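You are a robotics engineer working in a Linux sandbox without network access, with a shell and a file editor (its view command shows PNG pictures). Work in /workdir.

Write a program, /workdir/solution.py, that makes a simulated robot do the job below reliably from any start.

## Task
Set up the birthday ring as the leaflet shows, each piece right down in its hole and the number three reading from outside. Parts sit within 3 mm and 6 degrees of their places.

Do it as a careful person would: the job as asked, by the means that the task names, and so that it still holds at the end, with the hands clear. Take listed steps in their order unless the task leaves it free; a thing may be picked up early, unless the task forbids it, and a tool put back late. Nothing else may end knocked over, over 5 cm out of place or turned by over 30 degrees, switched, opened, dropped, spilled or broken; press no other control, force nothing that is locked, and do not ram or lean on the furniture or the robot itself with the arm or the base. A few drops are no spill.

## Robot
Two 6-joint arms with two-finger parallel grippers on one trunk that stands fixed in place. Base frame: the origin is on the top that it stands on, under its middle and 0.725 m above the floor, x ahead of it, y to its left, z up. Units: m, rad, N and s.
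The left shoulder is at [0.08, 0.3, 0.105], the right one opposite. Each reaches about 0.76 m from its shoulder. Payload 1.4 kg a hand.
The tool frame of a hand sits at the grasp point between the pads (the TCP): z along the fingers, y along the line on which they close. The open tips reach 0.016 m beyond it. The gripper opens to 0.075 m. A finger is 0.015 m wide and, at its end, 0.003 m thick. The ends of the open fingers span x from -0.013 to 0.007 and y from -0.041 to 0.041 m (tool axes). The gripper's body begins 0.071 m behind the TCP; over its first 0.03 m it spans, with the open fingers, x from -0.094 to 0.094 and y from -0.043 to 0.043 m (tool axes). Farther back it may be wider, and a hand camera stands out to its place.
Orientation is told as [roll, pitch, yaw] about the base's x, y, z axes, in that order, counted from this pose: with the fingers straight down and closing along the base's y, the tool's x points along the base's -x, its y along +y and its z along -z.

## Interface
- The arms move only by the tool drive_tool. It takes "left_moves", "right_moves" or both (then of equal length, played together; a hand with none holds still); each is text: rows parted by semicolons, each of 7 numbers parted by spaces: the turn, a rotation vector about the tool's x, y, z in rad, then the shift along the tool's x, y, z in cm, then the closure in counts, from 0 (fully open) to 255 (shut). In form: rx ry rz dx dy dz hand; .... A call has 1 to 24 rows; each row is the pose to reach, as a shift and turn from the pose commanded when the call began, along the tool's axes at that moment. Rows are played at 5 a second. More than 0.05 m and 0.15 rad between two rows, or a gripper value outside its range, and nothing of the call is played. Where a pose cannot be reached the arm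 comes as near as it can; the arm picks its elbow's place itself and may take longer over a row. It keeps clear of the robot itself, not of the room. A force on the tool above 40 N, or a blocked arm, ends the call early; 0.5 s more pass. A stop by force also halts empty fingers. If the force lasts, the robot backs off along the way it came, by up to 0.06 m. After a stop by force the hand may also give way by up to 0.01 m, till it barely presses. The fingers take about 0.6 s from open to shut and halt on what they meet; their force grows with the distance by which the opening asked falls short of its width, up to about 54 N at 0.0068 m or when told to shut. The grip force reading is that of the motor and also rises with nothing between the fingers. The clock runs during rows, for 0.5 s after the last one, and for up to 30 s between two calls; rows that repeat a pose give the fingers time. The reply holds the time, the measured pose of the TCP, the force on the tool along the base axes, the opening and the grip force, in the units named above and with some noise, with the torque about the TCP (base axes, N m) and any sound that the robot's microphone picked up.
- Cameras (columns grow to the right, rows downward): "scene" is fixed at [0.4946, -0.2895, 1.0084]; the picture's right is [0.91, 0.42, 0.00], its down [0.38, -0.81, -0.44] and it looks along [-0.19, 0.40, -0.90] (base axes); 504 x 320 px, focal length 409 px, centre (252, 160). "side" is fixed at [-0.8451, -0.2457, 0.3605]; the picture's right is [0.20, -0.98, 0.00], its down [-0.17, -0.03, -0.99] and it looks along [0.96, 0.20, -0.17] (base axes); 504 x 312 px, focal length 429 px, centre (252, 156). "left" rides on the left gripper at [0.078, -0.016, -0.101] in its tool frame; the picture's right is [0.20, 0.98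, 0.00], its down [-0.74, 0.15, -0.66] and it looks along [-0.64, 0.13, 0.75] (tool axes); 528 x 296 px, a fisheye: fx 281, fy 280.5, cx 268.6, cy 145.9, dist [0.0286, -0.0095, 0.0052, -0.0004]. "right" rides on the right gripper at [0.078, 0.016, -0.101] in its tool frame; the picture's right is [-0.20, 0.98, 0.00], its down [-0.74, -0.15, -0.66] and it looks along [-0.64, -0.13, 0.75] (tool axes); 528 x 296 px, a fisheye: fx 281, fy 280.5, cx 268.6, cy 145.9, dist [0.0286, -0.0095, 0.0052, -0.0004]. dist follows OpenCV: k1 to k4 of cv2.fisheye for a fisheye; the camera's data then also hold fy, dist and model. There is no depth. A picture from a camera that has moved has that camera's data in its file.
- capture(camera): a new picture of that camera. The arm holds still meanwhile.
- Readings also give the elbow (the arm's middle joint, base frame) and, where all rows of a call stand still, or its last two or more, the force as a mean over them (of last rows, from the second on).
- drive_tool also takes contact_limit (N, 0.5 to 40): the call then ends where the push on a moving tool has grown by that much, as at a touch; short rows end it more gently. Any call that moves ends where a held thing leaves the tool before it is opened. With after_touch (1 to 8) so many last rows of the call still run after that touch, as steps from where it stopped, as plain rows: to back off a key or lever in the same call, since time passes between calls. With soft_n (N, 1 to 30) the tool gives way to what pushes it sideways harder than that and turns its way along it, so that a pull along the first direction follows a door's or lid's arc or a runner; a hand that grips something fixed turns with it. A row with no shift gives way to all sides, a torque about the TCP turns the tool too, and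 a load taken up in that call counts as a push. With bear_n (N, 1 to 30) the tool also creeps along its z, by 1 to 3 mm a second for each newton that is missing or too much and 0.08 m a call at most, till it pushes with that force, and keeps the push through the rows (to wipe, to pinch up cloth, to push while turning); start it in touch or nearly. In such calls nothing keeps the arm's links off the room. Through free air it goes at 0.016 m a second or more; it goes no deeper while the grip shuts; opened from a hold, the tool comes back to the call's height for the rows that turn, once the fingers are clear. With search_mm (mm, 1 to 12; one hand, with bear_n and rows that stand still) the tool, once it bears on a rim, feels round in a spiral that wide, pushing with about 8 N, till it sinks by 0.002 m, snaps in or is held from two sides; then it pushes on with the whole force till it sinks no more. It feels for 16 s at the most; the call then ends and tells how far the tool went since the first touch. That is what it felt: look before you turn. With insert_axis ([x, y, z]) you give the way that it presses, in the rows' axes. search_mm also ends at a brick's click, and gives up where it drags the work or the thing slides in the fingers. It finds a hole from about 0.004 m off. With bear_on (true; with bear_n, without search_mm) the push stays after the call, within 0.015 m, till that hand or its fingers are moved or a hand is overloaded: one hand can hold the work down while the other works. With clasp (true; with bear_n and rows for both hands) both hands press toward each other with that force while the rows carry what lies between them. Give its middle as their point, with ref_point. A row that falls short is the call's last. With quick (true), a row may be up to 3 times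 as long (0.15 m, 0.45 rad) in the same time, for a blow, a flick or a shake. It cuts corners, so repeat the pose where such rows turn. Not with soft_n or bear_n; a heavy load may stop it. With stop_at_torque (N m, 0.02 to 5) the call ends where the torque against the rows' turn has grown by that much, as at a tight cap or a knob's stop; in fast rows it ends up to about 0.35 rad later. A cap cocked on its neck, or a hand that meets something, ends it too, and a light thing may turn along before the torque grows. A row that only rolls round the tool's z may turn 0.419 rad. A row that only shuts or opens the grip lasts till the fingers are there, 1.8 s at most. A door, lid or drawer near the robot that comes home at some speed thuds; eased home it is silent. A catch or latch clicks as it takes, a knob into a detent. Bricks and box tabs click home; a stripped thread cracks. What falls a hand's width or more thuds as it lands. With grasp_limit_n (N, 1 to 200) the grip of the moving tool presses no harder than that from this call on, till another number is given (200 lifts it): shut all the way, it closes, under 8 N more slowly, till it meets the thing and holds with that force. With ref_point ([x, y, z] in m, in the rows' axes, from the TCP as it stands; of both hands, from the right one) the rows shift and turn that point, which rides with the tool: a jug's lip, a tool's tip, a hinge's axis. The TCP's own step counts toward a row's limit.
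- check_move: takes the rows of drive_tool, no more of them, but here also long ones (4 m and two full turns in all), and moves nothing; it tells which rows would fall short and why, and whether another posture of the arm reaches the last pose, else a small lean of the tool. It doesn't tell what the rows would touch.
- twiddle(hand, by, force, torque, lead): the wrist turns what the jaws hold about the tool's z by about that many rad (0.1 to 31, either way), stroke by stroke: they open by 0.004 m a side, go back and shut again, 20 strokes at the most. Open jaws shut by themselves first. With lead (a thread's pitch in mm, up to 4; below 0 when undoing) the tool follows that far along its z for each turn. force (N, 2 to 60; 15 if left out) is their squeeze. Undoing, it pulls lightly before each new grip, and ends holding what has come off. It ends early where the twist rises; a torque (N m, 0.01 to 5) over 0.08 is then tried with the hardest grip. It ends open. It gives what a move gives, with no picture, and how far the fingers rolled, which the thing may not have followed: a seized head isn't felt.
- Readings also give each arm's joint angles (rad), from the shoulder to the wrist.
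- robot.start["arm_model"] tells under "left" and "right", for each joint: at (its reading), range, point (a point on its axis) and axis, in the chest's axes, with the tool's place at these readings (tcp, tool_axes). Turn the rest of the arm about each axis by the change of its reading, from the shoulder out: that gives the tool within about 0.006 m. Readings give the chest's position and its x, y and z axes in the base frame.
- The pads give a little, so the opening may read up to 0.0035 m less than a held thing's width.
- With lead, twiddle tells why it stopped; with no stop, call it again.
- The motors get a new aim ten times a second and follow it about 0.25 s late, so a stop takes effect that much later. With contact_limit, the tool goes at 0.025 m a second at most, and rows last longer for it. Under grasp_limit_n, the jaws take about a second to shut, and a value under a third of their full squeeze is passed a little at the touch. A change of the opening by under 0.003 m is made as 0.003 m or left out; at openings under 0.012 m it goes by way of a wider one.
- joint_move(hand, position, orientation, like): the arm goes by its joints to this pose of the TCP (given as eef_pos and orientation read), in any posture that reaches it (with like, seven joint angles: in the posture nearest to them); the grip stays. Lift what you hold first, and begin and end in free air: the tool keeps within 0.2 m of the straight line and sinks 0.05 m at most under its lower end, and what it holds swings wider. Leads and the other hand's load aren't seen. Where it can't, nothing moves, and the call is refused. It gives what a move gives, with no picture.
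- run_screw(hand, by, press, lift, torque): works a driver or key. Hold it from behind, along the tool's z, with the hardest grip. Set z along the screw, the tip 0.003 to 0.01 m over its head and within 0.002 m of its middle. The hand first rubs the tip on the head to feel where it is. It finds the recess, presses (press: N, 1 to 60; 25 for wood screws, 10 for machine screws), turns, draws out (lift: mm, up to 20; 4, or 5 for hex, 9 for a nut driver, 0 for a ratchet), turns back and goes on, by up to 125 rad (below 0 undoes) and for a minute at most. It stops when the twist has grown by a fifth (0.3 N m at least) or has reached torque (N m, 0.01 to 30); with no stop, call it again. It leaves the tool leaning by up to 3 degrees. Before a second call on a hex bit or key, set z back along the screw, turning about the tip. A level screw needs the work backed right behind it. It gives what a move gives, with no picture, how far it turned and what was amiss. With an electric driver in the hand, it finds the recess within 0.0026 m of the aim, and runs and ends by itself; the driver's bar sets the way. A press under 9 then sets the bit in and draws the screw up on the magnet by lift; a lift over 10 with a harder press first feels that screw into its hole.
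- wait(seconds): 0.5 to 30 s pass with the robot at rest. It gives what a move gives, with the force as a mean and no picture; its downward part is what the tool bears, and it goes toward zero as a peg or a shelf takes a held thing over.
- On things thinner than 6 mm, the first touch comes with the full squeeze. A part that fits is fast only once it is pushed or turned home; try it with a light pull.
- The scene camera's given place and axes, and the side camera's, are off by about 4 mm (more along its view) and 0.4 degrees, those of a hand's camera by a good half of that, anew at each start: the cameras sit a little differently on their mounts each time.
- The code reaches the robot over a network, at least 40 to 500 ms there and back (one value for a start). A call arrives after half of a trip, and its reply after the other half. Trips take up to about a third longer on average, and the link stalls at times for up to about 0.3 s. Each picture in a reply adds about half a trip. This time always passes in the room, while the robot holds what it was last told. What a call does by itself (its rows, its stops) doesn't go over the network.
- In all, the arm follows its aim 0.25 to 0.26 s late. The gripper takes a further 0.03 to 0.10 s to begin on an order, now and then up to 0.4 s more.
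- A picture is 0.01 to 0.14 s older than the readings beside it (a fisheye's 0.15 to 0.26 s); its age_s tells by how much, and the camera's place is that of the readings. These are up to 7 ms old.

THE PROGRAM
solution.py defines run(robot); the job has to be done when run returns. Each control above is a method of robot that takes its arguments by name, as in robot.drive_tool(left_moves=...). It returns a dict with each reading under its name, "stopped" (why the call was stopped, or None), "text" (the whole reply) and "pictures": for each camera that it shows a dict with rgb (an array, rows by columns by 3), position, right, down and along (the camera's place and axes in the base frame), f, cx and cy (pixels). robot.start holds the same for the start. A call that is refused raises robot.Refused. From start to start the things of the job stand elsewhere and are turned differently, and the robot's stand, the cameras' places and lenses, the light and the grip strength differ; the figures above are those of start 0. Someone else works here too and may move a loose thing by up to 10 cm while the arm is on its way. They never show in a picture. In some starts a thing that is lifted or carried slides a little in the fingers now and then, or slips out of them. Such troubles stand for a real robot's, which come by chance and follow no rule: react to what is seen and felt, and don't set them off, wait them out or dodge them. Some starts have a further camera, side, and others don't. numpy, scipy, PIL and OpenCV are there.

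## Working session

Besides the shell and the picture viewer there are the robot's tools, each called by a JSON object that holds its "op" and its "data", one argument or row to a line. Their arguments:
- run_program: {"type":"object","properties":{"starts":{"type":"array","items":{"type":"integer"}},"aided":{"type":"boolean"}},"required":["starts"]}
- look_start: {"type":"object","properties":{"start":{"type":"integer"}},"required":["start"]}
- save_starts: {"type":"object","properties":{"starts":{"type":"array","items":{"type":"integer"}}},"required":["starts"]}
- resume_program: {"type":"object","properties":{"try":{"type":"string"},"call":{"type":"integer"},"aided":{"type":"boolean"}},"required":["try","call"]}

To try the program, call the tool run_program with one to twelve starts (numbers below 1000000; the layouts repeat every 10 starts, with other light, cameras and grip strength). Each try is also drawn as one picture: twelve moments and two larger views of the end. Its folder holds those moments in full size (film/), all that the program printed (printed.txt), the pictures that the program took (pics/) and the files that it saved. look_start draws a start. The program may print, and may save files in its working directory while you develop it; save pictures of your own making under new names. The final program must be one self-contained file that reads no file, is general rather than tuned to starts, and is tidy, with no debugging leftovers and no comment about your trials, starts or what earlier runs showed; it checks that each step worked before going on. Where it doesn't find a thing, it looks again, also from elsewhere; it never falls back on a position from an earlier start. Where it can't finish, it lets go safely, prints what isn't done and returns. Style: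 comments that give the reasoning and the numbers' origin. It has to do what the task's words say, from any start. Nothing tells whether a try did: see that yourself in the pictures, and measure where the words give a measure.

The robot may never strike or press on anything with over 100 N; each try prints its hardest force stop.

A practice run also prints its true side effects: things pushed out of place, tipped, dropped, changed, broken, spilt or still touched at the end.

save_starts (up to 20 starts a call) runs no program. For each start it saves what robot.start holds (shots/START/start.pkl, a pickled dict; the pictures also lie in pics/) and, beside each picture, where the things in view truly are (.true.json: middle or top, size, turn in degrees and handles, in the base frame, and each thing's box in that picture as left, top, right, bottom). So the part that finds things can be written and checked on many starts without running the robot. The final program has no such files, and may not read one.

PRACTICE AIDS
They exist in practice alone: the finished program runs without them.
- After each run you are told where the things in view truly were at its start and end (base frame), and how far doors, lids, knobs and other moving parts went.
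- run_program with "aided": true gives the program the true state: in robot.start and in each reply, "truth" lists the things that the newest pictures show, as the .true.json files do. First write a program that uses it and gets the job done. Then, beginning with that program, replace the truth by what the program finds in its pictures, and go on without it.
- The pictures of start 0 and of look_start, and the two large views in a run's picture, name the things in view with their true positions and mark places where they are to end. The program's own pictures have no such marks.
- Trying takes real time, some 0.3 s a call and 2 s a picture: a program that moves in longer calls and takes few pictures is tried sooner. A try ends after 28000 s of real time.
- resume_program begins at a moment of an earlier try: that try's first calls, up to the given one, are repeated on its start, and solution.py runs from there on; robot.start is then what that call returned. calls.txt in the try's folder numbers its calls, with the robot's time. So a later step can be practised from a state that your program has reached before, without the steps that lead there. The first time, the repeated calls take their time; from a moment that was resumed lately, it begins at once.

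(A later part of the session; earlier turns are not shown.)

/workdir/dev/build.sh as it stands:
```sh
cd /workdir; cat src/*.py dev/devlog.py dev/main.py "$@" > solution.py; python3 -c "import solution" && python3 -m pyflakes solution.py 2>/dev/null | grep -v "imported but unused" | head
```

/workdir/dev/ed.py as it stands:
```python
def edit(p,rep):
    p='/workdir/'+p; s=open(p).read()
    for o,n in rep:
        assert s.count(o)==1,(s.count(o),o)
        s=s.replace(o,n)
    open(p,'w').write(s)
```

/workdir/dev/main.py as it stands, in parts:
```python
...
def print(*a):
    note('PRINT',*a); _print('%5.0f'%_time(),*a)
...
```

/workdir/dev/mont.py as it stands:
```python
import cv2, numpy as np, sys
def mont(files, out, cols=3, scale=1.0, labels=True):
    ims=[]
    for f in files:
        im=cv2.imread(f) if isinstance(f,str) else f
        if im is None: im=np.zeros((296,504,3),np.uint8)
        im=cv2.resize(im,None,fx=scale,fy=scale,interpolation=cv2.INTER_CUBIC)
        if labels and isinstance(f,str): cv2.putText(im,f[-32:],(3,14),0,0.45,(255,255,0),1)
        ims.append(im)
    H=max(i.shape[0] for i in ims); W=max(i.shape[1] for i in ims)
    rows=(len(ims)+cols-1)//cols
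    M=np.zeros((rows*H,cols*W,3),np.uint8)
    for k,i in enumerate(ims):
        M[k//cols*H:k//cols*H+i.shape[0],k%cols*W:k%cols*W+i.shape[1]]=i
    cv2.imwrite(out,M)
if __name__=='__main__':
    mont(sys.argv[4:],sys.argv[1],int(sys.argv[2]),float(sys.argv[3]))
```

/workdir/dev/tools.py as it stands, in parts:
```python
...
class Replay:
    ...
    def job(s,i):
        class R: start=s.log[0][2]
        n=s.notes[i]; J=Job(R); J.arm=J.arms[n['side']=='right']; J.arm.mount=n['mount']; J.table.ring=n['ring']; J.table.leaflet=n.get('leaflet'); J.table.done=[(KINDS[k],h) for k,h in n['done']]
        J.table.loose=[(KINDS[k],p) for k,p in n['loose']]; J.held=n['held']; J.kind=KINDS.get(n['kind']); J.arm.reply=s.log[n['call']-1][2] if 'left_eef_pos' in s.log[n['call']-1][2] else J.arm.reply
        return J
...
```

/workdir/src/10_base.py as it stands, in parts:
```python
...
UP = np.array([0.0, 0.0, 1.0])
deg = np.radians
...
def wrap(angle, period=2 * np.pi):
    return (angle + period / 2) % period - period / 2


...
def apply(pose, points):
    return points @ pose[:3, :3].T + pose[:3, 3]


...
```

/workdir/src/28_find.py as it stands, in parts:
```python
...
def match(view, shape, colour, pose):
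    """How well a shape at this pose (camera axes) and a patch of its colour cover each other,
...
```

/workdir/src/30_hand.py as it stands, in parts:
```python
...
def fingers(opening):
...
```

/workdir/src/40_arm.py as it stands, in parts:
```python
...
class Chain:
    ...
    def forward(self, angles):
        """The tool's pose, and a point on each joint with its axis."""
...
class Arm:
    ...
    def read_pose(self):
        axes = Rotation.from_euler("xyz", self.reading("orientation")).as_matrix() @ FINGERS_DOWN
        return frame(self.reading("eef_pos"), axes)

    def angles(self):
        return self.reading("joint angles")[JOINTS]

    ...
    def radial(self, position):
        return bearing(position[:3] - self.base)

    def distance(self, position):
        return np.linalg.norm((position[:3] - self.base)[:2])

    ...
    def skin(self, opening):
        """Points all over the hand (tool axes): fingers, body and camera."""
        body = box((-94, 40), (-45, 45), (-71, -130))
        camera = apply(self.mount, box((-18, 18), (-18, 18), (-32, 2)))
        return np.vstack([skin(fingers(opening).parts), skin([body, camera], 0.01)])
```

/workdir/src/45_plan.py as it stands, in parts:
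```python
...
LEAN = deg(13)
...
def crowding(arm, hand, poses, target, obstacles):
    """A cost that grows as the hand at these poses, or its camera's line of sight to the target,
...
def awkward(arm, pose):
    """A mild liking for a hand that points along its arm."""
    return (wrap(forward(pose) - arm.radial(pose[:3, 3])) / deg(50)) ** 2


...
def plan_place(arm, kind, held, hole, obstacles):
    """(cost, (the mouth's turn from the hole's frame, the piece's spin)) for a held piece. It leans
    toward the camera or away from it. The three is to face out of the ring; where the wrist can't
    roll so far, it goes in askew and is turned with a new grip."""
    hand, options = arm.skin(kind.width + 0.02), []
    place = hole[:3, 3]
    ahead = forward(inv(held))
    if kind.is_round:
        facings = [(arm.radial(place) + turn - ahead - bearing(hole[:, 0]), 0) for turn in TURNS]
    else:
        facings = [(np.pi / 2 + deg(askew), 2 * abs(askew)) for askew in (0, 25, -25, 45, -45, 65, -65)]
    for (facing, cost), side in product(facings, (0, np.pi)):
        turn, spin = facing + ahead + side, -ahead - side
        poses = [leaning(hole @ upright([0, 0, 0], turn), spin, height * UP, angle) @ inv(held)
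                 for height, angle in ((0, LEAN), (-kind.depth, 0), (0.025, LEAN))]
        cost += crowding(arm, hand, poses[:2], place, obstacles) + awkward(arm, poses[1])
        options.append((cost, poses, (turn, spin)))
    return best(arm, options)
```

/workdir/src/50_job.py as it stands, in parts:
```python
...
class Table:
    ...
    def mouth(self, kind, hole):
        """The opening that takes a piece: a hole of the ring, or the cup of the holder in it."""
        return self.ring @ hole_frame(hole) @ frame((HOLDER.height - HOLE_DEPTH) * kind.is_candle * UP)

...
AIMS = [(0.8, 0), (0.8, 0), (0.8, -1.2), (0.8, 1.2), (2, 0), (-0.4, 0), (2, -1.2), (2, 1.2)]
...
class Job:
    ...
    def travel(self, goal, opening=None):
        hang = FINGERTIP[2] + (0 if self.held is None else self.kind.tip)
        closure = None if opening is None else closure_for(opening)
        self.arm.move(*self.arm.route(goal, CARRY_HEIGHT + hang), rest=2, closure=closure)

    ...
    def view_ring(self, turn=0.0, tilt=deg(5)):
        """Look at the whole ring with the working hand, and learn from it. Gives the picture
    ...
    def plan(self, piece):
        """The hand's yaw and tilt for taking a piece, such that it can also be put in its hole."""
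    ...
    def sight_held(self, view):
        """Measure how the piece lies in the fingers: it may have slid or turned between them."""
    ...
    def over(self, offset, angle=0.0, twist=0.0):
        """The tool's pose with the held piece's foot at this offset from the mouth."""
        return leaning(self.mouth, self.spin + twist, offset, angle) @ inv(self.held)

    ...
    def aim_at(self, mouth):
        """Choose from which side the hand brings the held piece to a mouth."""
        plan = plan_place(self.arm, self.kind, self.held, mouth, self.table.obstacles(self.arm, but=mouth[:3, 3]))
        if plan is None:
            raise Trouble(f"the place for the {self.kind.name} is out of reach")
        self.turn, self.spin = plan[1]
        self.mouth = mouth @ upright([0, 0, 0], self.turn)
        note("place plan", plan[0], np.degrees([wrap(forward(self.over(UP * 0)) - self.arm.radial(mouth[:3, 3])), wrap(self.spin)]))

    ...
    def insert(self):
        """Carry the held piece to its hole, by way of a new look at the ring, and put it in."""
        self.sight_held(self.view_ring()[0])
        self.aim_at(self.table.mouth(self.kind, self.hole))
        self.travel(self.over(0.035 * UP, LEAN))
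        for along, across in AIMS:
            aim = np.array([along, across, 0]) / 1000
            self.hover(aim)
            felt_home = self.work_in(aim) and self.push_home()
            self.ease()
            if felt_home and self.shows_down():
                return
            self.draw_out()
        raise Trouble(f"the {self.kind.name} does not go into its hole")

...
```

View /workdir/v/a.png

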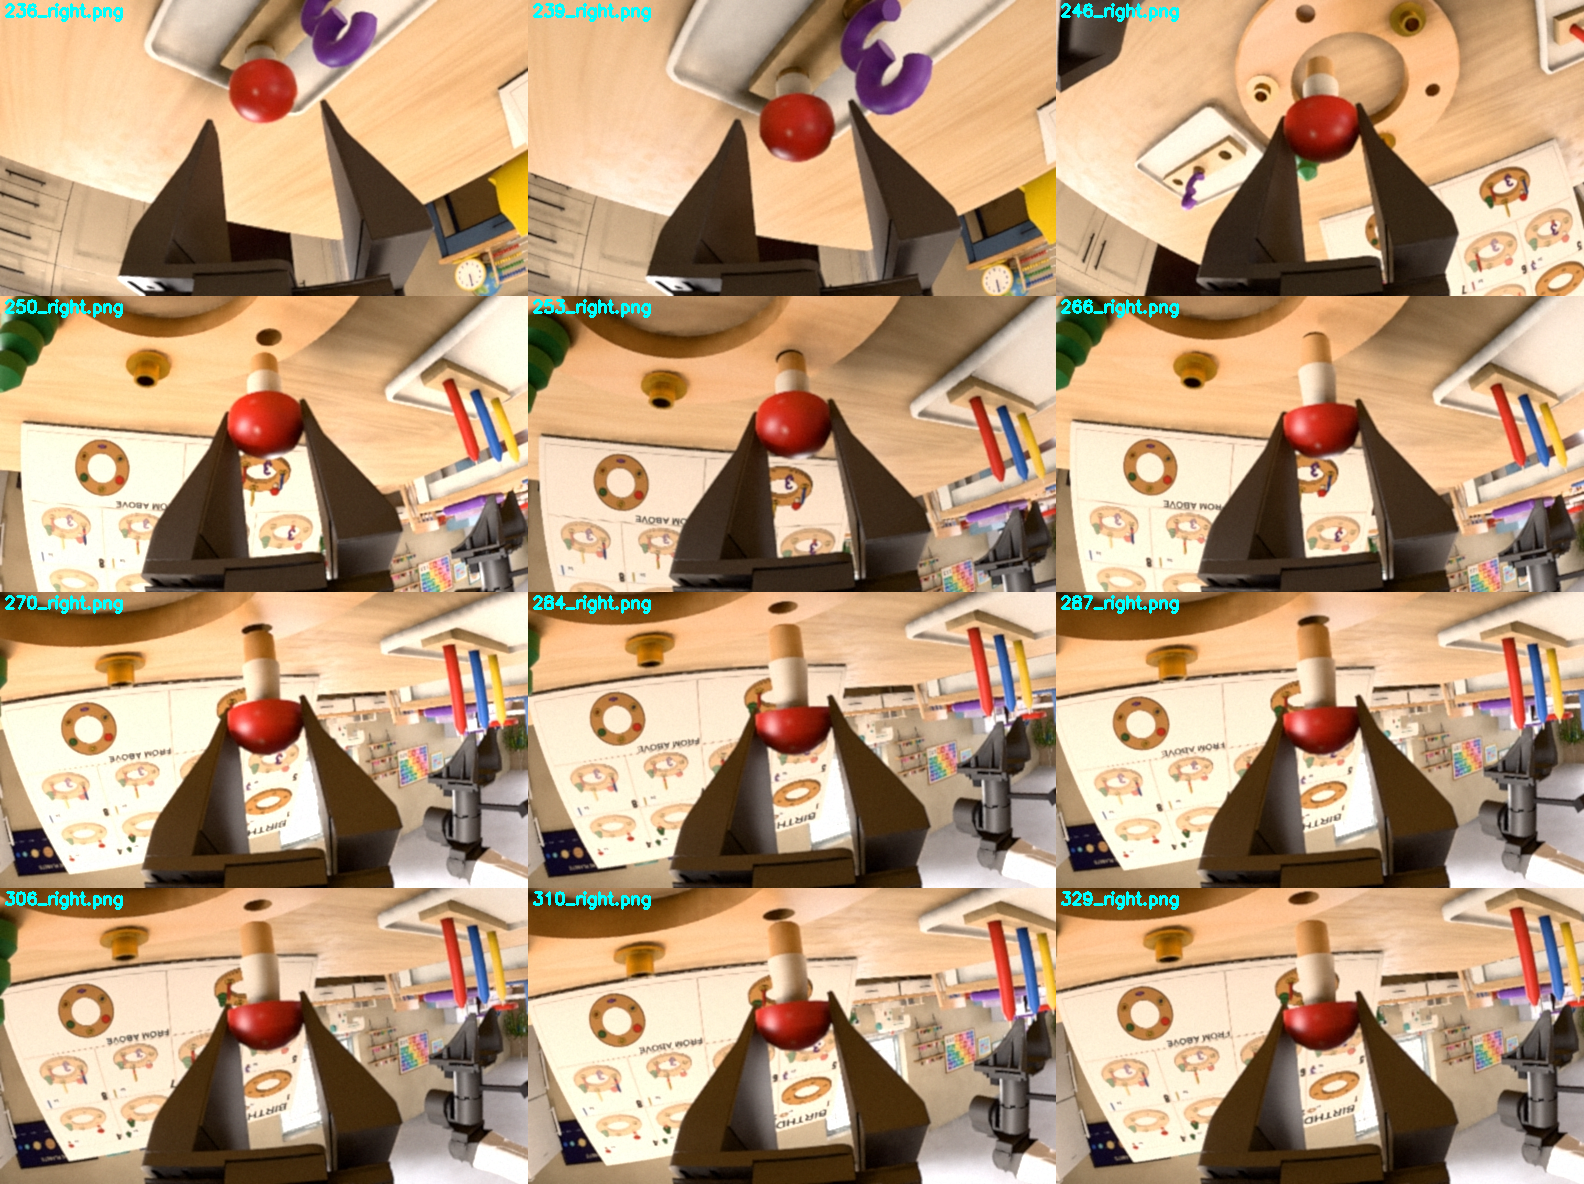

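```bash
cd /workdir && sed -n 211,236p runs/021_start134/calls.txt | cut -c1-200; cat > /tmp/d.py <<'E'
import glob,re,sys
for f in sorted(glob.glob('runs/01[5-8]*/notes.txt')+glob.glob('runs/02*/notes.txt')):
    kind=None; row=''
    for l in open(f):
        m=re.match(r'\s*\d+ pick (\D+) ',l)
        if m: kind=m.group(1)
        if kind!=sys.argv[1]: continue
        w=l.split(); v=[float(x) for x in re.findall(r'-?\d+\.?\d*(?:e-?\d+)?',l)]
        if len(w)<2: continue
        if w[1]=='held' and abs(v[6])>2: row+=' <piv %.0f>'%v[6]
        if w[1]=='pressed': row+=' P%4.1f %4.1f %4.1f'%tuple(v[1:4])
        if w[1]=='twisted': row+='|%4.1f %4.1f %5.1f'%tuple(v[1:4])
        if w[1]=='seat' and 'P' in row and kind in l and 'S' not in row[-16:]: row+=' S%4.1f %4.1f %4.1f'%(v[4],v[5],v[6])
    print(f[5:8],f[14:-10],row[:190])
E
python3 /tmp/d.py toadstool; awk '$1>=215 && $1<=240' runs/022_start134/notes.txt | grep -v " alt" | cut -c1-190
```

```text
211 330.0 s capture
212 335.5 s drive_tool
213 336.6 s drive_tool
214 338.0 s drive_tool
215 338.2 s capture
216 341.1 s drive_tool
217 342.3 s drive_tool
218 342.5 s capture
219 344.0 s drive_tool
220 347.1 s drive_tool
221 350.1 s drive_tool
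222 353.3 s drive_tool
223 354.3 s drive_tool
224 355.6 s drive_tool
225 357.1 s drive_tool
226 358.3 s drive_tool
227 359.7 s drive_tool
228 361.2 s drive_tool
229 361.3 s capture
230 367.9 s drive_tool
231 371.7 s drive_tool
232 372.8 s drive_tool
233 372.9 s capture
234 373.9 s drive_tool
235 374.8 s drive_tool
236 376.2 s drive_tool
015 20  P 1.6 -0.2 -2.0| 1.9  0.1  -4.5| 1.1  0.7  -8.6| 0.2  0.2 -15.5 S-0.5  1.0 -0.7
015 21  P 0.9 -0.1 -1.0|-0.3  0.0  -2.5|-0.7 -0.5 -10.6|-0.5 -0.4 -15.4 S-0.6  0.8 -0.6
015 22  <piv 2> <piv 3> P 1.2  0.4 -1.4| 1.0  1.0  -1.6| 1.1  0.8  -7.4| 0.5  0.8 -14.7 S-0.5  0.9 -0.6
015 23  P 1.0 -0.1 -2.7| 0.9 -0.1  -4.1| 0.7  0.9  -8.6|-0.3  0.3 -15.4 S-0.6 -0.2 -1.2
015 24  P 1.3 -0.1 -2.5| 1.5  0.0  -3.7| 1.3 -0.5  -8.2| 0.6  0.7 -16.0 S-0.2  1.0 -1.2
015 25  P 1.3 -0.1 -3.7| 1.9  0.5  -5.5| 1.1  0.5  -8.8| 0.0 -0.0 -15.0 S-0.0  0.8 -0.8
015 26  P 0.9  1.5 -2.7| 0.8  0.2  -3.5| 0.8  1.2  -7.5| 0.1  1.1 -14.7 S 0.0  1.0 -0.7
015 27  P 2.1 -1.2 -0.4| 2.2 -1.6  -1.1| 1.3 -0.5  -9.9| 0.8 -0.3 -15.2 S-0.0 -0.0 -0.8
015 29  P 1.9  0.1 -3.1| 1.8 -1.0  -4.4| 1.2 -1.1  -9.3| 0.7 -1.3 -15.4 S-0.3  0.5 -0.5
015 30  P 1.6 -0.2 -1.9| 0.6  0.0  -4.8|-0.2  1.1  -8.9|-0.9 -0.1 -15.0 S-0.4  0.3 -0.7
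015 31  <piv 3> P 0.7 -0.8 -1.2|-1.1 -0.0  -2.2|-1.2 -0.8  -8.8|-0.9 -0.8 -15.4 S-0.1  0.5 -0.5
016 32 
016 34  P 0.4 -1.2 -3.4|-0.3 -0.3  -5.2|-1.0 -1.3 -12.0|-0.8 -0.1 -15.3 S-0.4  1.2 -1.0
016 35  P 1.2  0.6 -2.7| 1.7  1.0  -5.0| 0.9  1.0  -9.0|-0.3  0.2 -14.9 S-0.0  0.9 -0.3
016 36  P 1.2 -0.4 -2.7| 1.6  0.6  -4.0| 1.3  0.6  -9.9| 0.4 -0.3 -15.4 S-0.7  1.2 -1.0
017 32 
017 33 
017 36 
017 37 
018 40  <piv -2> P 1.8 -0.9 -2.9| 1.8 -0.1  -4.4| 1.1 -0.6  -9.3| 0.5 -0.4 -15.0 S-0.6  1.1 -0.5
018 41  P 2.5  0.5 -2.5| 1.9  0.3  -5.1| 1.2 -0.5  -8.5| 0.1  0.4 -15.1 S-0.1  0.4 -1.1
018 42  P 1.3  0.3 -2.7| 1.3  0.3  -2.8| 0.1 -0.0  -7.7| 0.0 -1.1 -14.1 S-0.6  1.0 -1.1
018 43  P 1.9  0.4 -1.6| 2.4  0.2  -3.3| 1.9 -0.1  -9.1| 1.0 -0.7 -14.7 S-0.8  0.7 -1.0
018 44  P 0.9  0.3 -3.2| 0.2  0.2  -4.1|-0.2  0.8  -8.8|-1.1  0.7 -15.4 S-0.2  0.8 -1.0
018 46  <piv -2> P 1.8  1.1 -1.5| 0.5 -0.5  -4.6| 0.3  0.2  -8.9|-0.5  0.1 -15.4 S 0.0  0.4 -1.2
018 47  P 1.9  0.6 -3.0| 1.6  1.7  -5.2| 1.3  1.9 -10.4| 0.5  0.3 -15.3 S-0.3  0.4  0.8
018 48  <piv -2> P 2.6  0.2 -0.8| 1.7  0.2  -4.9| 1.4  0.4  -8.1| 0.4  0.2 -14.8 S-0.2  0.6  0.1
018 54 
018 56  <piv -2> P 1.9  0.1 -1.4| 1.5  1.0  -3.6| 1.2  1.6  -8.2| 0.4  1.1 -14.2 S-0.3  0.9 -0.8
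020 60  P 2.5 -0.1 -0.9| 1.3  0.6  -4.2| 0.7  0.5  -9.1| 0.1  0.3 -14.9 S 0.4  1.2 -1.5
020 61  <piv 3> P 1.2 -0.2 -1.4|-1.3  0.0  -4.3|-2.1  0.1 -12.3|-1.9 -0.2 -15.3 S-0.1  0.6 -0.7
020 62  <piv -2> P 1.7  0.0 -3.6| 2.2 -0.1  -4.7| 2.0  1.9  -9.4| 0.8  0.0 -14.9 S 0.1  0.8 -1.6
020 63  <piv -2> P 1.4 -0.8 -1.6| 1.8 -0.7  -3.6| 1.6 -0.2  -8.4| 0.9 -0.9 -14.6 S 0.2  1.3 -1.4
020 64  P 2.2  0.8 -0.9| 1.5  1.2  -1.6|-1.1 -0.3  -3.7|-1.9  1.2 -10.7|-1.7  0.7 -14.7 S 0.1  0.9 -1.2
020 65  P 1.8 -0.5 -0.9| 1.3 -1.0  -3.8| 1.1 -1.0  -7.5| 0.4 -1.2 -14.9 S 0.3  1.4  0.4
020 66  P 1.0  0.2 -3.5| 1.1  0.1  -4.3| 0.6  0.4 -10.0|-0.2  0.3 -15.4 S 0.1  1.2 -0.8
020 67  P 1.5  0.1 -3.2| 2.0 -0.0  -5.3| 1.4 -0.9 -10.3| 0.4 -0.9 -15.1 S 0.3  1.2  0.1
020 68  <piv -2> P 1.8  0.0 -1.9| 2.1  0.8  -4.8| 0.4  1.3  -9.0|-0.8  0.0 -15.0 S 0.3  0.5 -0.9
020 69  P 1.6 -0.8 -3.0| 1.9  0.5  -4.0| 0.9  0.2  -8.8| 0.4  0.3 -15.4 S-0.1  0.3 -0.8
020 74  <piv -2> P 1.8  1.0 -3.6| 1.2 -0.0  -4.4| 0.5  1.4  -8.8|-0.5  0.4 -15.0 S 0.3  0.1 -1.5
020 84  P 0.6 -0.2 -0.7| 0.6 -0.1  -2.1| 0.6 -0.4  -1.9| 0.6 -0.3  -7.6|-0.1 -0.6 -15.0 S 0.1  1.2 -1.5
022 134  P 2.5  0.7 -0.0| 1.7  0.1  -0.8|-1.6 -0.0  -2.4|-2.3 -0.1  -8.2|-2.0 -0.2 -13.7 S 0.2  0.2 -0.2
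  220 pic 33 hover call 142
  220 mouth 0.86 1.0 [ 0.1 -0.5  1.4] foot [ 0.7 -0.9  4.4]
  222 steer 2 [-0.1 -0.4  0.1]
  224  pressed [ 1.9 -0.3 -2.8]
  227 short ["right hand out of reach, approached as far as the arm can: row 11 (row 11: the arm would meet the robot's body; short by 0.0 m and 0.052 rad)"]
  227  twisted [ 1.1  0.4 -2.2] [ 2.3 -0.4  1.9]
  228 short ["right hand out of reach, approached as far as the arm can: row 3 (row 3: the arm would meet the robot's body; short by 0.001 m and 0.122 rad)"]
  229 short ["right hand out of reach, approached as far as the arm can: row 1 (row 1: the arm would meet the robot's body; short by 0.003 m and 0.105 rad)"]
  230 short ["right hand out of reach, approached as far as the arm can: row 1 (row 1: the arm would meet the robot's body; short by 0.004 m and 0.105 rad)"]
  231 PRINT Trouble: the arm can't get there
```

```bash
cd /workdir && grep -l "robot's body" runs/*/notes.txt; cat > /tmp/e.py <<'E'
exec(open('dev/tools.py').read())
import sys
def note(*a): pass
def segd(P,a,b):
    t=np.clip((P-a)@(b-a)/((b-a)@(b-a)),0,1); d=np.linalg.norm(P-(a+t[:,None]*(b-a)),axis=1); return d.min()*1e3
def info(a,r):
    a.reply=r; p=a.read_pose(); _,pts,_=a.chain.forward(a.angles()); P=apply(p,a.skin(0.02)); cam=(p@a.mount)[:3,3]
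    return np.r_[np.degrees(a.angles()),a.distance(p[:3,3])*1e3,np.degrees([wrap(forward(p)-a.radial(p[:3,3])),np.arccos(-p[2,2])]),segd(P,pts[0]*[1,1,0],pts[0]*[1,1,0]+.1*UP),segd(P,pts[1],pts[2]),segd(P,pts[2],pts[3]),segd(cam[None],pts[0]*[1,1,0],pts[0]*[1,1,0]+.1*UP)]
np.set_printoptions(precision=0)
for run in ['019_start54','022_start134','020_start64','020_start74','020_start84']:
    R=Replay(run); J=R.job(5); rows=[]
    for i,(n,kw,r) in enumerate(R.log):
        if n=='drive_tool' and 'right_moves' in kw:
            x=info(J.arms[1],r); rows.append(x)
            if "robot's body" in r['text']: print(run,i,x)
    rows=np.array(rows); print(run,'closest',rows[rows[:,-4].argmin()],rows[rows[:,-3].argmin()],sep='\n   ')
print(J.arms[1].chain.points*1e3)
E
python3 /tmp/e.py
```

```text
runs/016_start32/notes.txt
runs/019_start54/notes.txt
runs/022_start134/notes.txt
019_start54 340 [ 37. -25. 137.  56.  93.   6. 162.  -6.  11.  62.  32. 110.  86.]
019_start54 341 [ 37. -25. 137.  56.  93.   6. 162.  -5.  11.  60.  30. 110.  85.]
019_start54 342 [ 37. -25. 137.  56.  93.   5. 162.  -5.  11.  61.  30. 110.  85.]
019_start54 343 [ 37. -25. 137.  56.  93.   5. 162.  -5.  11.  61.  30. 110.  85.]
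019_start54
   closest
   [ 37. -25. 137.  56.  93.   6. 162.  -5.  11.  60.  30. 110.  85.]
   [ 37. -25. 137.  56.  93.   5. 162.  -5.  11.  61.  30. 110.  85.]
022_start134 146 [ 41. -43. 157.  21.  87.  -1. 226.   1.  45.  63.  50. 110.  99.]
022_start134 147 [ 40. -43. 157.  21.  85.  -3. 226.   2.  45.  63.  51. 110.  98.]
022_start134 148 [ 40. -43. 157.  21.  85.  -3. 226.   3.  45.  63.  51. 110.  98.]
022_start134 149 [ 40. -43. 157.  21.  85.  -3. 226.   3.  45.  63.  51. 110.  98.]
022_start134 150 [ 40. -43. 157.  21.  85.  -3. 226.   3.  45.  63.  51. 110.  98.]
022_start134
   closest
   [ 40. -44. 156.  23.  85.  -3. 225.   3.  45.  62.  48. 110.  97.]
   [ 40. -44. 149.  30.  85.  -3. 227.   3.  45.  64.  45. 110.  99.]
020_start64
   closest
   [  4. -23. 141.  49.  94.  20. 174. -22.  14.  75.  63. 110. 104.]
   [ 43. -23. 136.  42.  90.   2. 226.  -2.  25.  79.  59. 110. 120.]
020_start74
   closest
   [  4. -22. 141.  49.  94.  20. 176. -21.  13.  79.  66. 110. 109.]
   [ 42. -25. 137.  42.  88.  -0. 224.  -0.  26.  80.  60. 110. 121.]
020_start84
   closest
   [  3. -23. 141.  48.  93.  19. 175. -21.  14.  76.  63. 110. 106.]
   [ 42. -26. 137.  42.  88.   1. 225.  -1.  27.  79.  59. 111. 120.]
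[[  60. -300.   64.]
 [  80. -300.  105.]
 [ 191. -300.  345.]
 [ 442. -298.  371.]
 [ 482. -298.  298.]
 [ 442. -298.  262.]]
```

```bash
cd /workdir && awk '$1>=170 && $1<=275' runs/022_start134/notes.txt | grep -v -E " (alt|pic|steer|short) " | cut -c1-150; grep -h "place plan" runs/020*/notes.txt | awk '{printf "%.0f\n",$4}' | sort -n | uniq -c;  grep -h " plan " runs/020*/notes.txt | grep -v place| sed 's/[][]/ /g' | awk '{print $5}' | sort -n | uniq -c
```

```text
  178 ring 0.86 [1.1 1.4 1. ] [ 0.4 -0.2  0.2]
  178 held 0.78 [-1.4 -0.5 -1.7] [-0.8  1.   0. ] 14.9
  178 place plan 0.0 [0.  0.3]
  186 held 0.89 [ 0.2 -0.1 -0.2] [-0.5  0.2 -0. ] 14.9
  186 mouth 0.85 1.0 [0.8 2.7 0.5] foot [-2.1 -1.4 19.5]
  190 mouth 0.88 1.0 [-0.4  0.3  1. ] foot [1.4 0.6 5.6]
  194  pressed [ 4.5 -0.6 -0. ]
  197  twisted [ 5.7 -0.6 -0.1] [-0.2  0.9  9.7]
  200  twisted [ 5.6 -0.3  0.4] [2.  3.2 4.5]
  203  twisted [ 7.9 -0.5 -7.2] [-3.3 -1.4  3.5]
  211 held 0.88 [-7.7 -0.2  2.4] [-0.4 17.  -0.2] 14.7
  211 mouth 0.82 1.0 [ 0.3  0.7 -0.1] foot [-9.9  0.5 19.5]
  220 mouth 0.86 1.0 [ 0.1 -0.5  1.4] foot [ 0.7 -0.9  4.4]
  224  pressed [ 1.9 -0.3 -2.8]
  227  twisted [ 1.1  0.4 -2.2] [ 2.3 -0.4  1.9]
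  231 PRINT Trouble: the arm can't get there
  241 ring 0.86 [-1.5  3.7 -1.1] [1.2 0.  0.2]
  241 held 0.86 [ 0.6  0.  -0.4] [ 0.3  0.1 -0. ] 14.7
  241 place plan 0.0 [ -0.  179.9]
  250 held 0.82 [-0.9  0.   0.4] [-0.1  0.6 -0. ] 14.7
  250 mouth 0.87 1.0 [-0.9 -2.6  0.6] foot [ 7.  -0.4 15.2]
  254 mouth 0.83 1.0 [-0.1 -0.9  0.1] foot [0.4 0.2 5.1]
  257  pressed [ 0.  -0.2 -1.7]
  260  twisted [-1.   0.6 -4.4] [1.3 1.5 4.3]
  263  twisted [-1.5  0.4 -8.9] [2.3 4.6 1.5]
  266  twisted [ -1.6   0.2 -16. ] [-7.8 -4.7 17.6]
  267 seat candle holder 0.55 [-0.  -0.3  0.3] [-0.8 -2.5  0. ]
  271 seat candle holder 0.75 [ 1.1 -0.1  0.8] [-0.  -0.3  0. ]
     96 0
      3 3
      2 4
      3 5
      1 6
      3 54
      1 10.
     99 15.
      5 20.
      5 25.
```

```bash
cd /workdir && python3 - <<'E'
import sys; sys.path.insert(0,'dev')
from ed import edit
edit('src/50_job.py',[
('''        """Carry the held piece to its hole, by way of a new look at the ring, and put it in."""
        self.sight_held(self.view_ring()[0])
        self.aim_at(self.table.mouth(self.kind, self.hole))
        self.travel(self.over(0.035 * UP, LEAN))
        for along, across in AIMS:
            aim = np.array([along, across, 0]) / 1000
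''','''        """Carry the held piece to its hole and put it in. A miss may turn the piece in the fingers
        or shift the ring, so each try begins with a new look at both and a new plan."""
        for along, across in AIMS:
            self.sight_held(self.view_ring()[0])
            self.aim_at(self.table.mouth(self.kind, self.hole))
            self.travel(self.over(0.035 * UP, LEAN))
            aim = np.array([along, across, 0]) / 1000
'''),
('''wrap(self.spin)]))''','''wrap(self.spin), np.arccos(-self.over(UP * 0)[2, 2]), np.arccos(-self.over(UP * 0, LEAN)[2, 2])]))'''),
])
edit('src/45_plan.py',[
('''        cost += crowding(arm, hand, poses[:2], place, obstacles) + awkward(arm, poses[1])
''','''        cost += crowding(arm, hand, poses[:2], place, obstacles) + awkward(arm, poses[1])
        # Beyond 35 degrees of tilt the camera sees the hole too flatly. Leaning the other way
        # also turns a piece back that a miss has turned in the fingers.
        cost += (max(0.0, np.arccos(-poses[0][2, 2]) - deg(35)) / deg(4)) ** 2
'''),
])
E
cat > dev/hook3.py <<'E'

# test: the first one or two tries of every piece are aimed badly
_J3=Job
class Job(_J3):
    rng=None
    def insert(self):
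        self.rng=self.rng or np.random.default_rng(int(self.table.ring[0,3]*1e7))
        if getattr(self,'last',None)!=(self.kind,self.hole): self.bad=1+int(self.rng.random()<0.4)
        self.last=(self.kind,self.hole)
        _J3.insert(self)
    def hover(self,aim):
        if self.bad:
            self.bad-=1
            aim=np.array([[-1.8,0,0],[-1.8,0,0],[5,0,0],[0.8,3,0],[0.8,-3,0]][self.rng.integers(5)])/1000
            note('aim',aim*1e3)
        _J3.hover(self,aim)
E
sh dev/build.sh dev/hook3.py
```

```text
(no output)
```

{"op": "run_program", "data": {
  "starts": [134,64,60,62,65,66]
}}

```text
start 134: the program ran to its end; ended at 993 s after 539 calls; force stops 0; side effects: none; picture: runs/023_start134/film.png
truly, at the start (base frame, m): birthday ring middle [0.276, -0.212, 0.01], turned -90.0 degrees; candle holder middle [0.23, 0.15, 0.02], turned 1.0 degrees; red birthday candle middle [0.313, 0.044, 0.051], turned 1.0 degrees; candle holder middle [0.232, 0.096, 0.02], turned 1.0 degrees; yellow birthday candle middle [0.31, 0.152, 0.051], turned 1.0 degrees; candle holder middle [0.233, 0.042, 0.02], turned 1.0 degrees; blue birthday candle middle [0.311, 0.098, 0.051], turned 1.0 degrees; wooden number three middle [0.289, -0.443, 0.043], turned -87.0 degrees; wooden fir tree middle [0.286, -0.387, 0.04], turned -87.0 degrees; wooden toadstool middle [0.292, -0.495, 0.037], turned -87.0 degrees; figure tray middle [0.289, -0.441, 0.009], turned -87.0 degrees; birthday ring leaflet middle [0.607, -0.171, 0.133], turned -91.0 degrees; candle tray middle [0.272, 0.097, 0.009], turned -89.0 degrees
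truly, at the end (base frame, m): birthday ring middle [0.277, -0.206, 0.01], turned -93.0 degrees; candle holder middle [0.239, -0.131, 0.02], turned -31.0 degrees; red birthday candle middle [0.267, -0.301, 0.033], turned 102.0 degrees; candle holder middle [0.363, -0.211, 0.02], turned -61.0 degrees; yellow birthday candle middle [0.31, 0.154, 0.051], turned 1.0 degrees; candle holder middle [0.231, -0.277, 0.02], turned -87.0 degrees; blue birthday candle middle [0.311, 0.1, 0.051], turned 1.0 degrees; wooden number three middle [0.193, -0.204, 0.043], turned -92.0 degrees; wooden fir tree middle [0.316, -0.282, 0.04], turned -11.0 degrees; wooden toadstool middle [0.324, -0.135, 0.037], turned -22.0 degrees; figure tray middle [0.292, -0.442, 0.009], turned -87.0 degrees; candle tray middle [0.271, 0.099, 0.009], turned -89.0 degrees; birthday ring leaflet middle [0.607, -0.171, 0.133], turned -91.0 degrees
  610 Trouble: the red candle is not in its hole
  682 Trouble: no red candle is to be seen
  766 Trouble: no red candle is to be seen
  840 Trouble: no red candle is to be seen
  915 Trouble: no red candle is to be seen
  989 Trouble: no red candle is to be seen
  989 Giving up: 6 attempts have failed
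  993 Not done (hole 0 is the front one): red candle in hole 1, yellow candle in hole 3, blue candle in hole 5

start 64: the program ran to its end; ended at 200 s after 124 calls; force stops 0; side effects: none; picture: runs/023_start64/film.png
truly, at the start (base frame, m): birthday ring middle [0.276, -0.212, 0.01], turned -90.0 degrees; candle holder middle [0.23, 0.15, 0.02], turned 1.0 degrees; red birthday candle middle [0.313, 0.044, 0.051], turned 1.0 degrees; candle holder middle [0.232, 0.096, 0.02], turned 1.0 degrees; yellow birthday candle middle [0.31, 0.152, 0.051], turned 1.0 degrees; candle holder middle [0.233, 0.042, 0.02], turned 1.0 degrees; blue birthday candle middle [0.311, 0.098, 0.051], turned 1.0 degrees; wooden number three middle [0.289, -0.443, 0.043], turned -87.0 degrees; wooden fir tree middle [0.286, -0.387, 0.04], turned -87.0 degrees; wooden toadstool middle [0.292, -0.495, 0.037], turned -87.0 degrees; figure tray middle [0.289, -0.441, 0.009], turned -87.0 degrees; birthday ring leaflet middle [0.607, -0.171, 0.133], turned -91.0 degrees; candle tray middle [0.272, 0.097, 0.009], turned -89.0 degrees
truly, at the end (base frame, m): birthday ring middle [0.276, -0.212, 0.01], turned -90.0 degrees; candle holder middle [0.23, 0.15, 0.02], turned 1.0 degrees; red birthday candle middle [0.313, 0.044, 0.051], turned 1.0 degrees; candle holder middle [0.232, 0.096, 0.02], turned 1.0 degrees; yellow birthday candle middle [0.31, 0.152, 0.051], turned 1.0 degrees; candle holder middle [0.283, -0.208, 0.015], turned -53.0 degrees; blue birthday candle middle [0.311, 0.098, 0.051], turned 1.0 degrees; wooden number three middle [0.289, -0.443, 0.043], turned -87.0 degrees; wooden fir tree middle [0.286, -0.387, 0.04], turned -87.0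 degrees; wooden toadstool middle [0.292, -0.495, 0.037], turned -87.0 degrees; figure tray middle [0.289, -0.441, 0.009], turned -87.0 degrees; candle tray middle [0.272, 0.097, 0.009], turned -89.0 degrees; birthday ring leaflet middle [0.607, -0.171, 0.133], turned -91.0 degrees
truly, parts that move: brown carton left bottom flap turns from 90 (shut) to 0 (open) degrees: 0 at the start, 0 to 0 on the way, 0 at the end; brown carton front bottom flap turns from 90 (shut) to 0 (open) degrees: 0 at the start, 0 to 0 on the way, 0 at the end; brown carton back wall turns from 90 (shut) to 0 (open) degrees: 178 at the start, 178 to 178 on the way, 178 at the end; brown carton back bottom flap turns from 90 (shut) to 0 (open) degrees: 0 at the start, 0 to 0 on the way, 0 at the end
  100 Trouble: the arm can't get there
  116 Trouble: the arm can't get there
  132 Trouble: the arm can't get there
  149 Trouble: the arm can't get there
  166 Trouble: the arm can't get there
  182 Trouble: the arm can't get there
  182 Giving up: 6 attempts have failed
  200 Not done (hole 0 is the front one): candle holder in hole 1, candle holder in hole 3, candle holder in hole 5, fir tree in hole 2, toadstool in hole 4, number three in hole 0, red candle in hole 1, yellow candle in hole 3, blue candle in hole 5

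start 60: the program ran to its end; ended at 872 s after 495 calls; force stops 0; side effects: none; picture: runs/023_start60/film.png
truly, at the start (base frame, m): birthday ring middle [0.311, 0.101, 0.01], turned -128.0 degrees; candle holder middle [0.48, 0.353, 0.02], turned -45.0 degrees; red birthday candle middle [0.46, 0.22, 0.051], turned -45.0 degrees; candle holder middle [0.442, 0.315, 0.02], turned -45.0 degrees; yellow birthday candle middle [0.537, 0.296, 0.051], turned -45.0 degrees; candle holder middle [0.404, 0.276, 0.02], turned -45.0 degrees; blue birthday candle middle [0.499, 0.258, 0.051], turned -45.0 degrees; wooden number three middle [0.103, -0.084, 0.043], turned -136.0 degrees; wooden fir tree middle [0.143, -0.044, 0.04], turned -136.0 degrees; wooden toadstool middle [0.066, -0.12, 0.037], turned -136.0 degrees; candle tray middle [0.47, 0.286, 0.009], turned -135.0 degrees; birthday ring leaflet middle [0.505, -0.162, 0.133], turned -133.0 degrees; figure tray middle [0.104, -0.082, 0.009], turned -136.0 degrees
truly, at the end (base frame, m): birthday ring middle [0.309, 0.102, 0.01], turned -125.0 degrees; candle holder middle [0.318, 0.187, 0.02], turned -61.0 degrees; red birthday candle middle [0.232, 0.067, 0.056], turned -131.0 degrees; candle holder middle [0.378, 0.053, 0.02], turned -91.0 degrees; yellow birthday candle middle [0.379, 0.053, 0.056], turned -91.0 degrees; candle holder middle [0.232, 0.067, 0.02], turned -92.0 degrees; blue birthday candle middle [0.317, 0.187, 0.056], turned -62.0 degrees; wooden number three middle [0.239, 0.15, 0.043], turned -126.0 degrees; wooden fir tree middle [0.301, 0.018, 0.04], turned -58.0 degrees; wooden toadstool middle [0.387, 0.137, 0.037], turned -63.0 degrees; birthday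 ring leaflet middle [0.505, -0.162, 0.133], turned -133.0 degrees; candle tray middle [0.475, 0.287, 0.009], turned -134.0 degrees; figure tray middle [0.104, -0.085, 0.009], turned -136.0 degrees
  872 The birthday ring is set up.

start 62: the program ran to its end; ended at 333 s after 199 calls; force stops 0; side effects: party ring is still touched; picture: runs/023_start62/film.png
truly, at the start (base frame, m): birthday ring middle [0.257, 0.083, 0.01], turned -135.0 degrees; candle holder middle [0.461, 0.359, 0.02], turned -31.0 degrees; red birthday candle middle [0.474, 0.225, 0.051], turned -31.0 degrees; candle holder middle [0.433, 0.313, 0.02], turned -31.0 degrees; yellow birthday candle middle [0.529, 0.318, 0.051], turned -31.0 degrees; candle holder middle [0.405, 0.266, 0.02], turned -31.0 degrees; blue birthday candle middle [0.502, 0.272, 0.051], turned -31.0 degrees; wooden number three middle [0.108, -0.087, 0.043], turned -134.0 degrees; wooden fir tree middle [0.147, -0.047, 0.04], turned -134.0 degrees; wooden toadstool middle [0.071, -0.125, 0.037], turned -134.0 degrees; candle tray middle [0.467, 0.292, 0.009], turned -121.0 degrees; figure tray middle [0.109, -0.086, 0.009], turned -134.0 degrees; birthday ring leaflet middle [0.57, -0.084, 0.133], turned -130.0 degrees
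truly, at the end (base frame, m): birthday ring middle [0.082, 0.13, 0.057], turned -128.0 degrees; candle holder middle [0.053, 0.142, 0.015], turned -82.0 degrees; red birthday candle middle [0.474, 0.225, 0.051], turned -31.0 degrees; candle holder middle [0.143, 0.076, 0.031], turned -88.0 degrees; yellow birthday candle middle [0.529, 0.318, 0.051], turned -31.0 degrees; candle holder middle [0.012, 0.096, 0.094], turned -123.0 degrees; blue birthday candle middle [0.502, 0.272, 0.051], turned -31.0 degrees; wooden number three middle [0.108, -0.087, 0.043], turned -134.0 degrees; wooden fir tree middle [0.147, -0.047, 0.04], turned -134.0 degrees; wooden toadstool middle [0.071, -0.125, 0.037], turned -134.0 degrees; figure tray middle [0.109, -0.086, 0.009], turned -134.0 degrees; candle tray middle [0.467, 0.292, 0.009], turned -121.0 degrees; birthday ring leaflet middle [0.57, -0.084, 0.133], turned -130.0 degrees
  280 Trouble: the hand's camera does not find the ring
  283 Trouble: the hand's camera does not find the ring
  289 Trouble: the hand's camera does not find the ring
  294 Trouble: the hand's camera does not find the ring
  299 Trouble: the hand's camera does not find the ring
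  304 Trouble: the hand's camera does not find the ring
  304 Giving up: 6 attempts have failed
  333 Not done (hole 0 is the front one): candle holder in hole 5, fir tree in hole 2, toadstool in hole 4, number three in hole 0, red candle in hole 1, yellow candle in hole 3, blue candle in hole 5

start 65: the program ran to its end; ended at 684 s after 413 calls; force stops 0; side effects: none; picture: runs/023_start65/film.png
truly, at the start (base frame, m): birthday ring middle [0.347, 0.14, 0.01], turned -134.0 degrees; candle holder middle [0.515, 0.398, 0.02], turned -46.0 degrees; red birthday candle middle [0.494, 0.266, 0.051], turned -46.0 degrees; candle holder middle [0.476, 0.361, 0.02], turned -46.0 degrees; yellow birthday candle middle [0.571, 0.341, 0.051], turned -46.0 degrees; candle holder middle [0.438, 0.323, 0.02], turned -46.0 degrees; blue birthday candle middle [0.532, 0.304, 0.051], turned -46.0 degrees; wooden number three middle [0.122, -0.076, 0.043], turned -138.0 degrees; wooden fir tree middle [0.164, -0.038, 0.04], turned -138.0 degrees; wooden toadstool middle [0.084, -0.111, 0.037], turned -138.0 degrees; birthday ring leaflet middle [0.495, -0.165, 0.133], turned -128.0 degrees; candle tray middle [0.504, 0.332, 0.009], turned -136.0 degrees; figure tray middle [0.124, -0.074, 0.009], turned -138.0 degrees
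truly, at the end (base frame, m): birthday ring middle [0.347, 0.139, 0.01], turned -134.0 degrees; candle holder middle [0.408, 0.08, 0.02], turned -76.0 degrees; red birthday candle middle [0.264, 0.115, 0.056], turned -120.0 degrees; candle holder middle [0.265, 0.115, 0.02], turned -89.0 degrees; yellow birthday candle middle [0.408, 0.08, 0.056], turned -102.0 degrees; candle holder middle [0.367, 0.221, 0.02], turned -57.0 degrees; blue birthday candle middle [0.366, 0.221, 0.056], turned -60.0 degrees; wooden number three middle [0.284, 0.196, 0.043], turned -134.0 degrees; wooden fir tree middle [0.326, 0.056, 0.04], turned -57.0 degrees; wooden toadstool middle [0.428, 0.163, 0.037], turned -63.0 degrees; birthday ring leaflet middle [0.495, -0.165, 0.133], turned -128.0 degrees; candle tray middle [0.506, 0.332, 0.009], turned -135.0 degrees; figure tray middle [0.124, -0.076, 0.009], turned -138.0 degrees
  684 The birthday ring is set up.

start 66: the program ran to its end; ended at 654 s after 446 calls; force stops 0; side effects: none; picture: runs/023_start66/film.png
truly, at the start (base frame, m): birthday ring middle [0.293, 0.098, 0.01], turned -140.0 degrees; candle holder middle [0.464, 0.347, 0.02], turned -36.0 degrees; red birthday candle middle [0.466, 0.212, 0.051], turned -36.0 degrees; candle holder middle [0.432, 0.303, 0.02], turned -36.0 degrees; yellow birthday candle middle [0.529, 0.3, 0.051], turned -36.0 degrees; candle holder middle [0.401, 0.259, 0.02], turned -36.0 degrees; blue birthday candle middle [0.498, 0.256, 0.051], turned -36.0 degrees; wooden number three middle [0.099, -0.089, 0.043], turned -138.0 degrees; wooden fir tree middle [0.14, -0.051, 0.04], turned -138.0 degrees; wooden toadstool middle [0.06, -0.124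, 0.037], turned -138.0 degrees; candle tray middle [0.465, 0.279, 0.009], turned -126.0 degrees; figure tray middle [0.1, -0.087, 0.009], turned -138.0 degrees; birthday ring leaflet middle [0.563, -0.09, 0.133], turned -131.0 degrees
truly, at the end (base frame, m): birthday ring middle [0.297, 0.15, 0.01], turned -126.0 degrees; candle holder middle [0.306, 0.235, 0.02], turned -53.0 degrees; red birthday candle middle [0.219, 0.117, 0.056], turned -117.0 degrees; candle holder middle [0.365, 0.1, 0.02], turned -70.0 degrees; yellow birthday candle middle [0.365, 0.1, 0.056], turned -84.0 degrees; candle holder middle [0.219, 0.117, 0.02], turned -95.0 degrees; blue birthday candle middle [0.306, 0.235, 0.056], turned -46.0 degrees; wooden number three middle [0.227, 0.199, 0.043], turned -128.0 degrees; wooden fir tree middle [0.287, 0.066, 0.04], turned -60.0 degrees; wooden toadstool middle [0.374, 0.185, 0.037], turned -47.0 degrees; figure tray middle [0.101, -0.088, 0.009], turned -138.0 degrees; candle tray middle [0.468, 0.281, 0.009], turned -126.0 degrees; birthday ring leaflet middle [0.563, -0.09, 0.133], turned -131.0 degrees
  654 The birthday ring is set up.
```

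```bash
cd /workdir && f(){ awk -v a=$2 -v b=$3 '$1>=a && $1<=b' runs/023_start$1/notes.txt | grep -v -E " (alt|steer) " | cut -c1-160; echo; }; f 62 195 285; f 134 560 612; f 64 58 118
```

```text
  197  twisted [-1.3  0.8 -8.4] [ 3.6 -4.1  0.3]
  200  twisted [ -1.5   0.3 -15.7] [ 1.4 -0.9  4.8]
  201 pic 26 close_look call 123
  201 seat candle holder 0.62 [-0.2 -0.7 -0.1] [-0.3  0.2 -0. ]
  206 pic 27 close_look call 127
  206 seat candle holder 0.74 [ 0.1 -0.1  0.2] [-0.4 -0.4 -0. ]
  211 pic 28 find call 129
  211 plan 0.1 [-10.  15.]
  214 pic 29 take_hold call 131
  214 pick candle holder 0.8276 [471.6 355.5   3.9] [  7.2   3.  -45.5] [-0.7  0.3 -0.7]
  219 pic 30 take_hold call 135
  219 pick candle holder 0.8506 [472.5 354.5   4.1] [ -5.3   0.6 -21. ] [-0.1 -0.1  0. ]
  223 pic 31 take_hold call 138
  223 pick candle holder 0.8254 [471.4 354.8   5. ] [-0.7  0.3  1.4] [ 0.2  0.1 -0. ]
  234 pic 32 view_ring call 144
  234 ring 0.86 [ 1.2 -2.3 -2.7] [-0.3 -0.6  0.1]
  234 held 0.86 [ 0.2 -0.2  1.4] [-0.8  0.  -0. ] 15.2
  234 place plan 0.0 [ 0.   0.  14.6 27.6]
  239 aim [-1.8  0.   0. ]
  242 pic 33 hover call 148
  242 held 0.89 [ 0.1 -0.  -0. ] [-0.  0. -0.] 15.2
  242 mouth 0.83 1.0 [-0.7 -0.9 -1. ] foot [-4.7  0.7 18.8]
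  246 pic 34 hover call 151
  246 mouth 0.85 1.0 [ 0.4 -0.6  0.5] foot [-1.7 -0.3  4.3]
  248  pressed [-1.   0.8 -0. ]
  251  twisted [0.5 1.6 0.1] [-0.8  0.2 15. ]
  254  twisted [ 1.8 -0.5  0.2] [-3.   4.9 12. ]
  258  twisted [ 4.5  1.5 -6.8] [-4.   1.   1.7]
  260  twisted [  2.8  -0.2 -11.8] [ 0.   0.9 25.1]
  269 pic 35 view_ring call 162
  273 pic 36 view_ring call 165
  280 PRINT Trouble: the hand's camera does not find the ring
  283 PRINT Trouble: the hand's camera does not find the ring

  564 aim [5. 0. 0.]
  566 pic 80 hover call 345
  566 held 0.95 [0.1 0.1 0.1] [ 0.1 -0.3 -0. ] 10.9
  566 mouth 0.81 0.85 [-0.6 -0.3 -0.7] foot [ 5.4 -0.4 19.6]
  570 pic 81 hover call 348
  570 mouth 0.87 0.86 [-0.3 -0.5  0. ] foot [ 5.3 -0.1  3.9]
  574  pressed [ 7.7  0.7 -1.4]
  577  twisted [ 7.3  0.9 -2. ] [ 0.3  0.4 16.6]
  580  twisted [ 5.4  0.7 -2.2] [ 0.9  0.  14. ]
  583  twisted [ 5.8  0.9 -5.7] [-0.6 -1.5 27.7]
  586  twisted [-25.8   0.9 -23.7] [ 2.1 -0.7 17.8]
  592 pic 82 close_look call 360
  592 seat red candle 0.58 [-0.1 -3.3  7.6] [-1.8  0.8  0. ]
  595 pic 83 view_ring call 362
  595 ring 0.87 [ 0.4 -0.8  0.9] [-0.4 -0.1 -0.2]
  603 pic 84 view_ring call 365
  603 ring 0.9 [ 0.4 -0.9 -0.1] [-0.  -0.  -0.3]
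  603 seat red candle 0.18 [-0.1  0.2  1.1] [-0.4 -0.3  0. ]
  610 pic 85 view_ring call 368
  610 ring 0.86 [ 0.  -0.8  0.1] [ 0.1 -0.  -0.2]
  610 PRINT Trouble: the red candle is not in its hole

   59 aim [5. 0. 0.]
   62 pic 10 hover call 36
   62 held 0.8 [ 0.2 -0.1 -0.2] [-0.4 -0.2 -0. ] 15.1
   62 mouth 0.99 1.0 [ 0.7  0.9 -0.6] foot [ 4.4  1.6 19.1]
   66 pic 11 hover call 39
   66 mouth 1.0 1.0 [ 0.3 -0.4 -0.2] foot [ 4.8 -0.5  5.6]
   72  pressed [ 5.4  0.1 -0.3]
   75  twisted [ 5.2 -0.1 -1.1] [ 1.  -1.3 18.2]
   78  twisted [ 4.2  0.5 -1.1] [-1.5 -0.4 14.9]
   81  twisted [-9.2 -1.1 -5.9] [ 2.6 -3.2 11.9]
   89 pic 12 view_ring call 53
   89 ring 0.99 [-1.3 -0.2  0.2] [-0.1 -0.1 -0.2]
   89 held 0.76 [-15.1  -0.1   7.9] [-0.3 37.8 -0.4] 14.8
   89 place plan 286.8436 [-10.  179.7  51.4  38.4]
   94 short ["right hand out of reach, approached as far as the arm can: row 13 (row 13: the arm would meet the robot's body; short by 0.021 m and 0.0 rad)"]
   95 short ["right hand out of reach, approached as far as the arm can: row 1 (row 1: the arm would meet the robot's body; short by 0.021 m and 0.017 rad)"]
   96 short ["right hand out of reach, approached as far as the arm can: row 1 (row 1: the arm would meet the robot's body; short by 0.013 m and 0.0 rad)"]
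   97 short ["right hand out of reach, approached as far as the arm can: row 1 (row 1: the arm would meet the robot's body; short by 0.026 m and 0.017 rad)"]
   98 short ["right hand out of reach, approached as far as the arm can: row 1 (row 1: the arm would meet the robot's body; short by 0.006 m and 0.0 rad)"]
   99 short ["right hand out of reach, approached as far as the arm can: row 1 (row 1: the arm would meet the robot's body; short by 0.019 m and 0.0 rad)"]
  100 short ["right hand out of reach, approached as far as the arm can: row 1 (row 1: the arm would meet the robot's body; short by 0.032 m and 0.017 rad)"]
  100 PRINT Trouble: the arm can't get there
  105 pic 13 view_ring call 64
  105 ring 0.99 [-0.1 -0.7  0.2] [-0.1 -0.  -0.1]
  105 held 0.79 [-1.2  0.1  0.1] [-0.   0.6 -0. ] 14.8
  105 place plan 362.0253 [-10.  179.7  52.   39. ]
  110 short ["right hand out of reach, approached as far as the arm can: row 12 (row 12: the arm would meet the robot's body; short by 0.004 m and 0.0 rad)"]
  111 short ["right hand out of reach, approached as far as the arm can: row 1 (row 1: the arm would meet the robot's body; short by 0.024 m and 0.017 rad)"]
  112 short ["right hand out of reach, approached as far as the arm can: row 1 (row 1: the arm would meet the robot's body; short by 0.015 m and 0.0 rad)"]
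  113 short ["right hand out of reach, approached as far as the arm can: row 1 (row 1: the arm would meet the robot's body; short by 0.03 m and 0.0 rad)"]
  114 short ["right hand out of reach, approached as far as the arm can: row 1 (row 1: the arm would meet the robot's body; short by 0.007 m and 0.0 rad)"]
  115 short ["right hand out of reach, approached as far as the arm can: row 1 (row 1: the arm would meet the robot's body; short by 0.021 m and 0.0 rad)"]
  116 short ["right hand out of reach, approached as far as the arm can: row 1 (row 1: the arm would meet the robot's body; short by 0.035 m and 0.0 rad)"]
  116 PRINT Trouble: the arm can't get there
```

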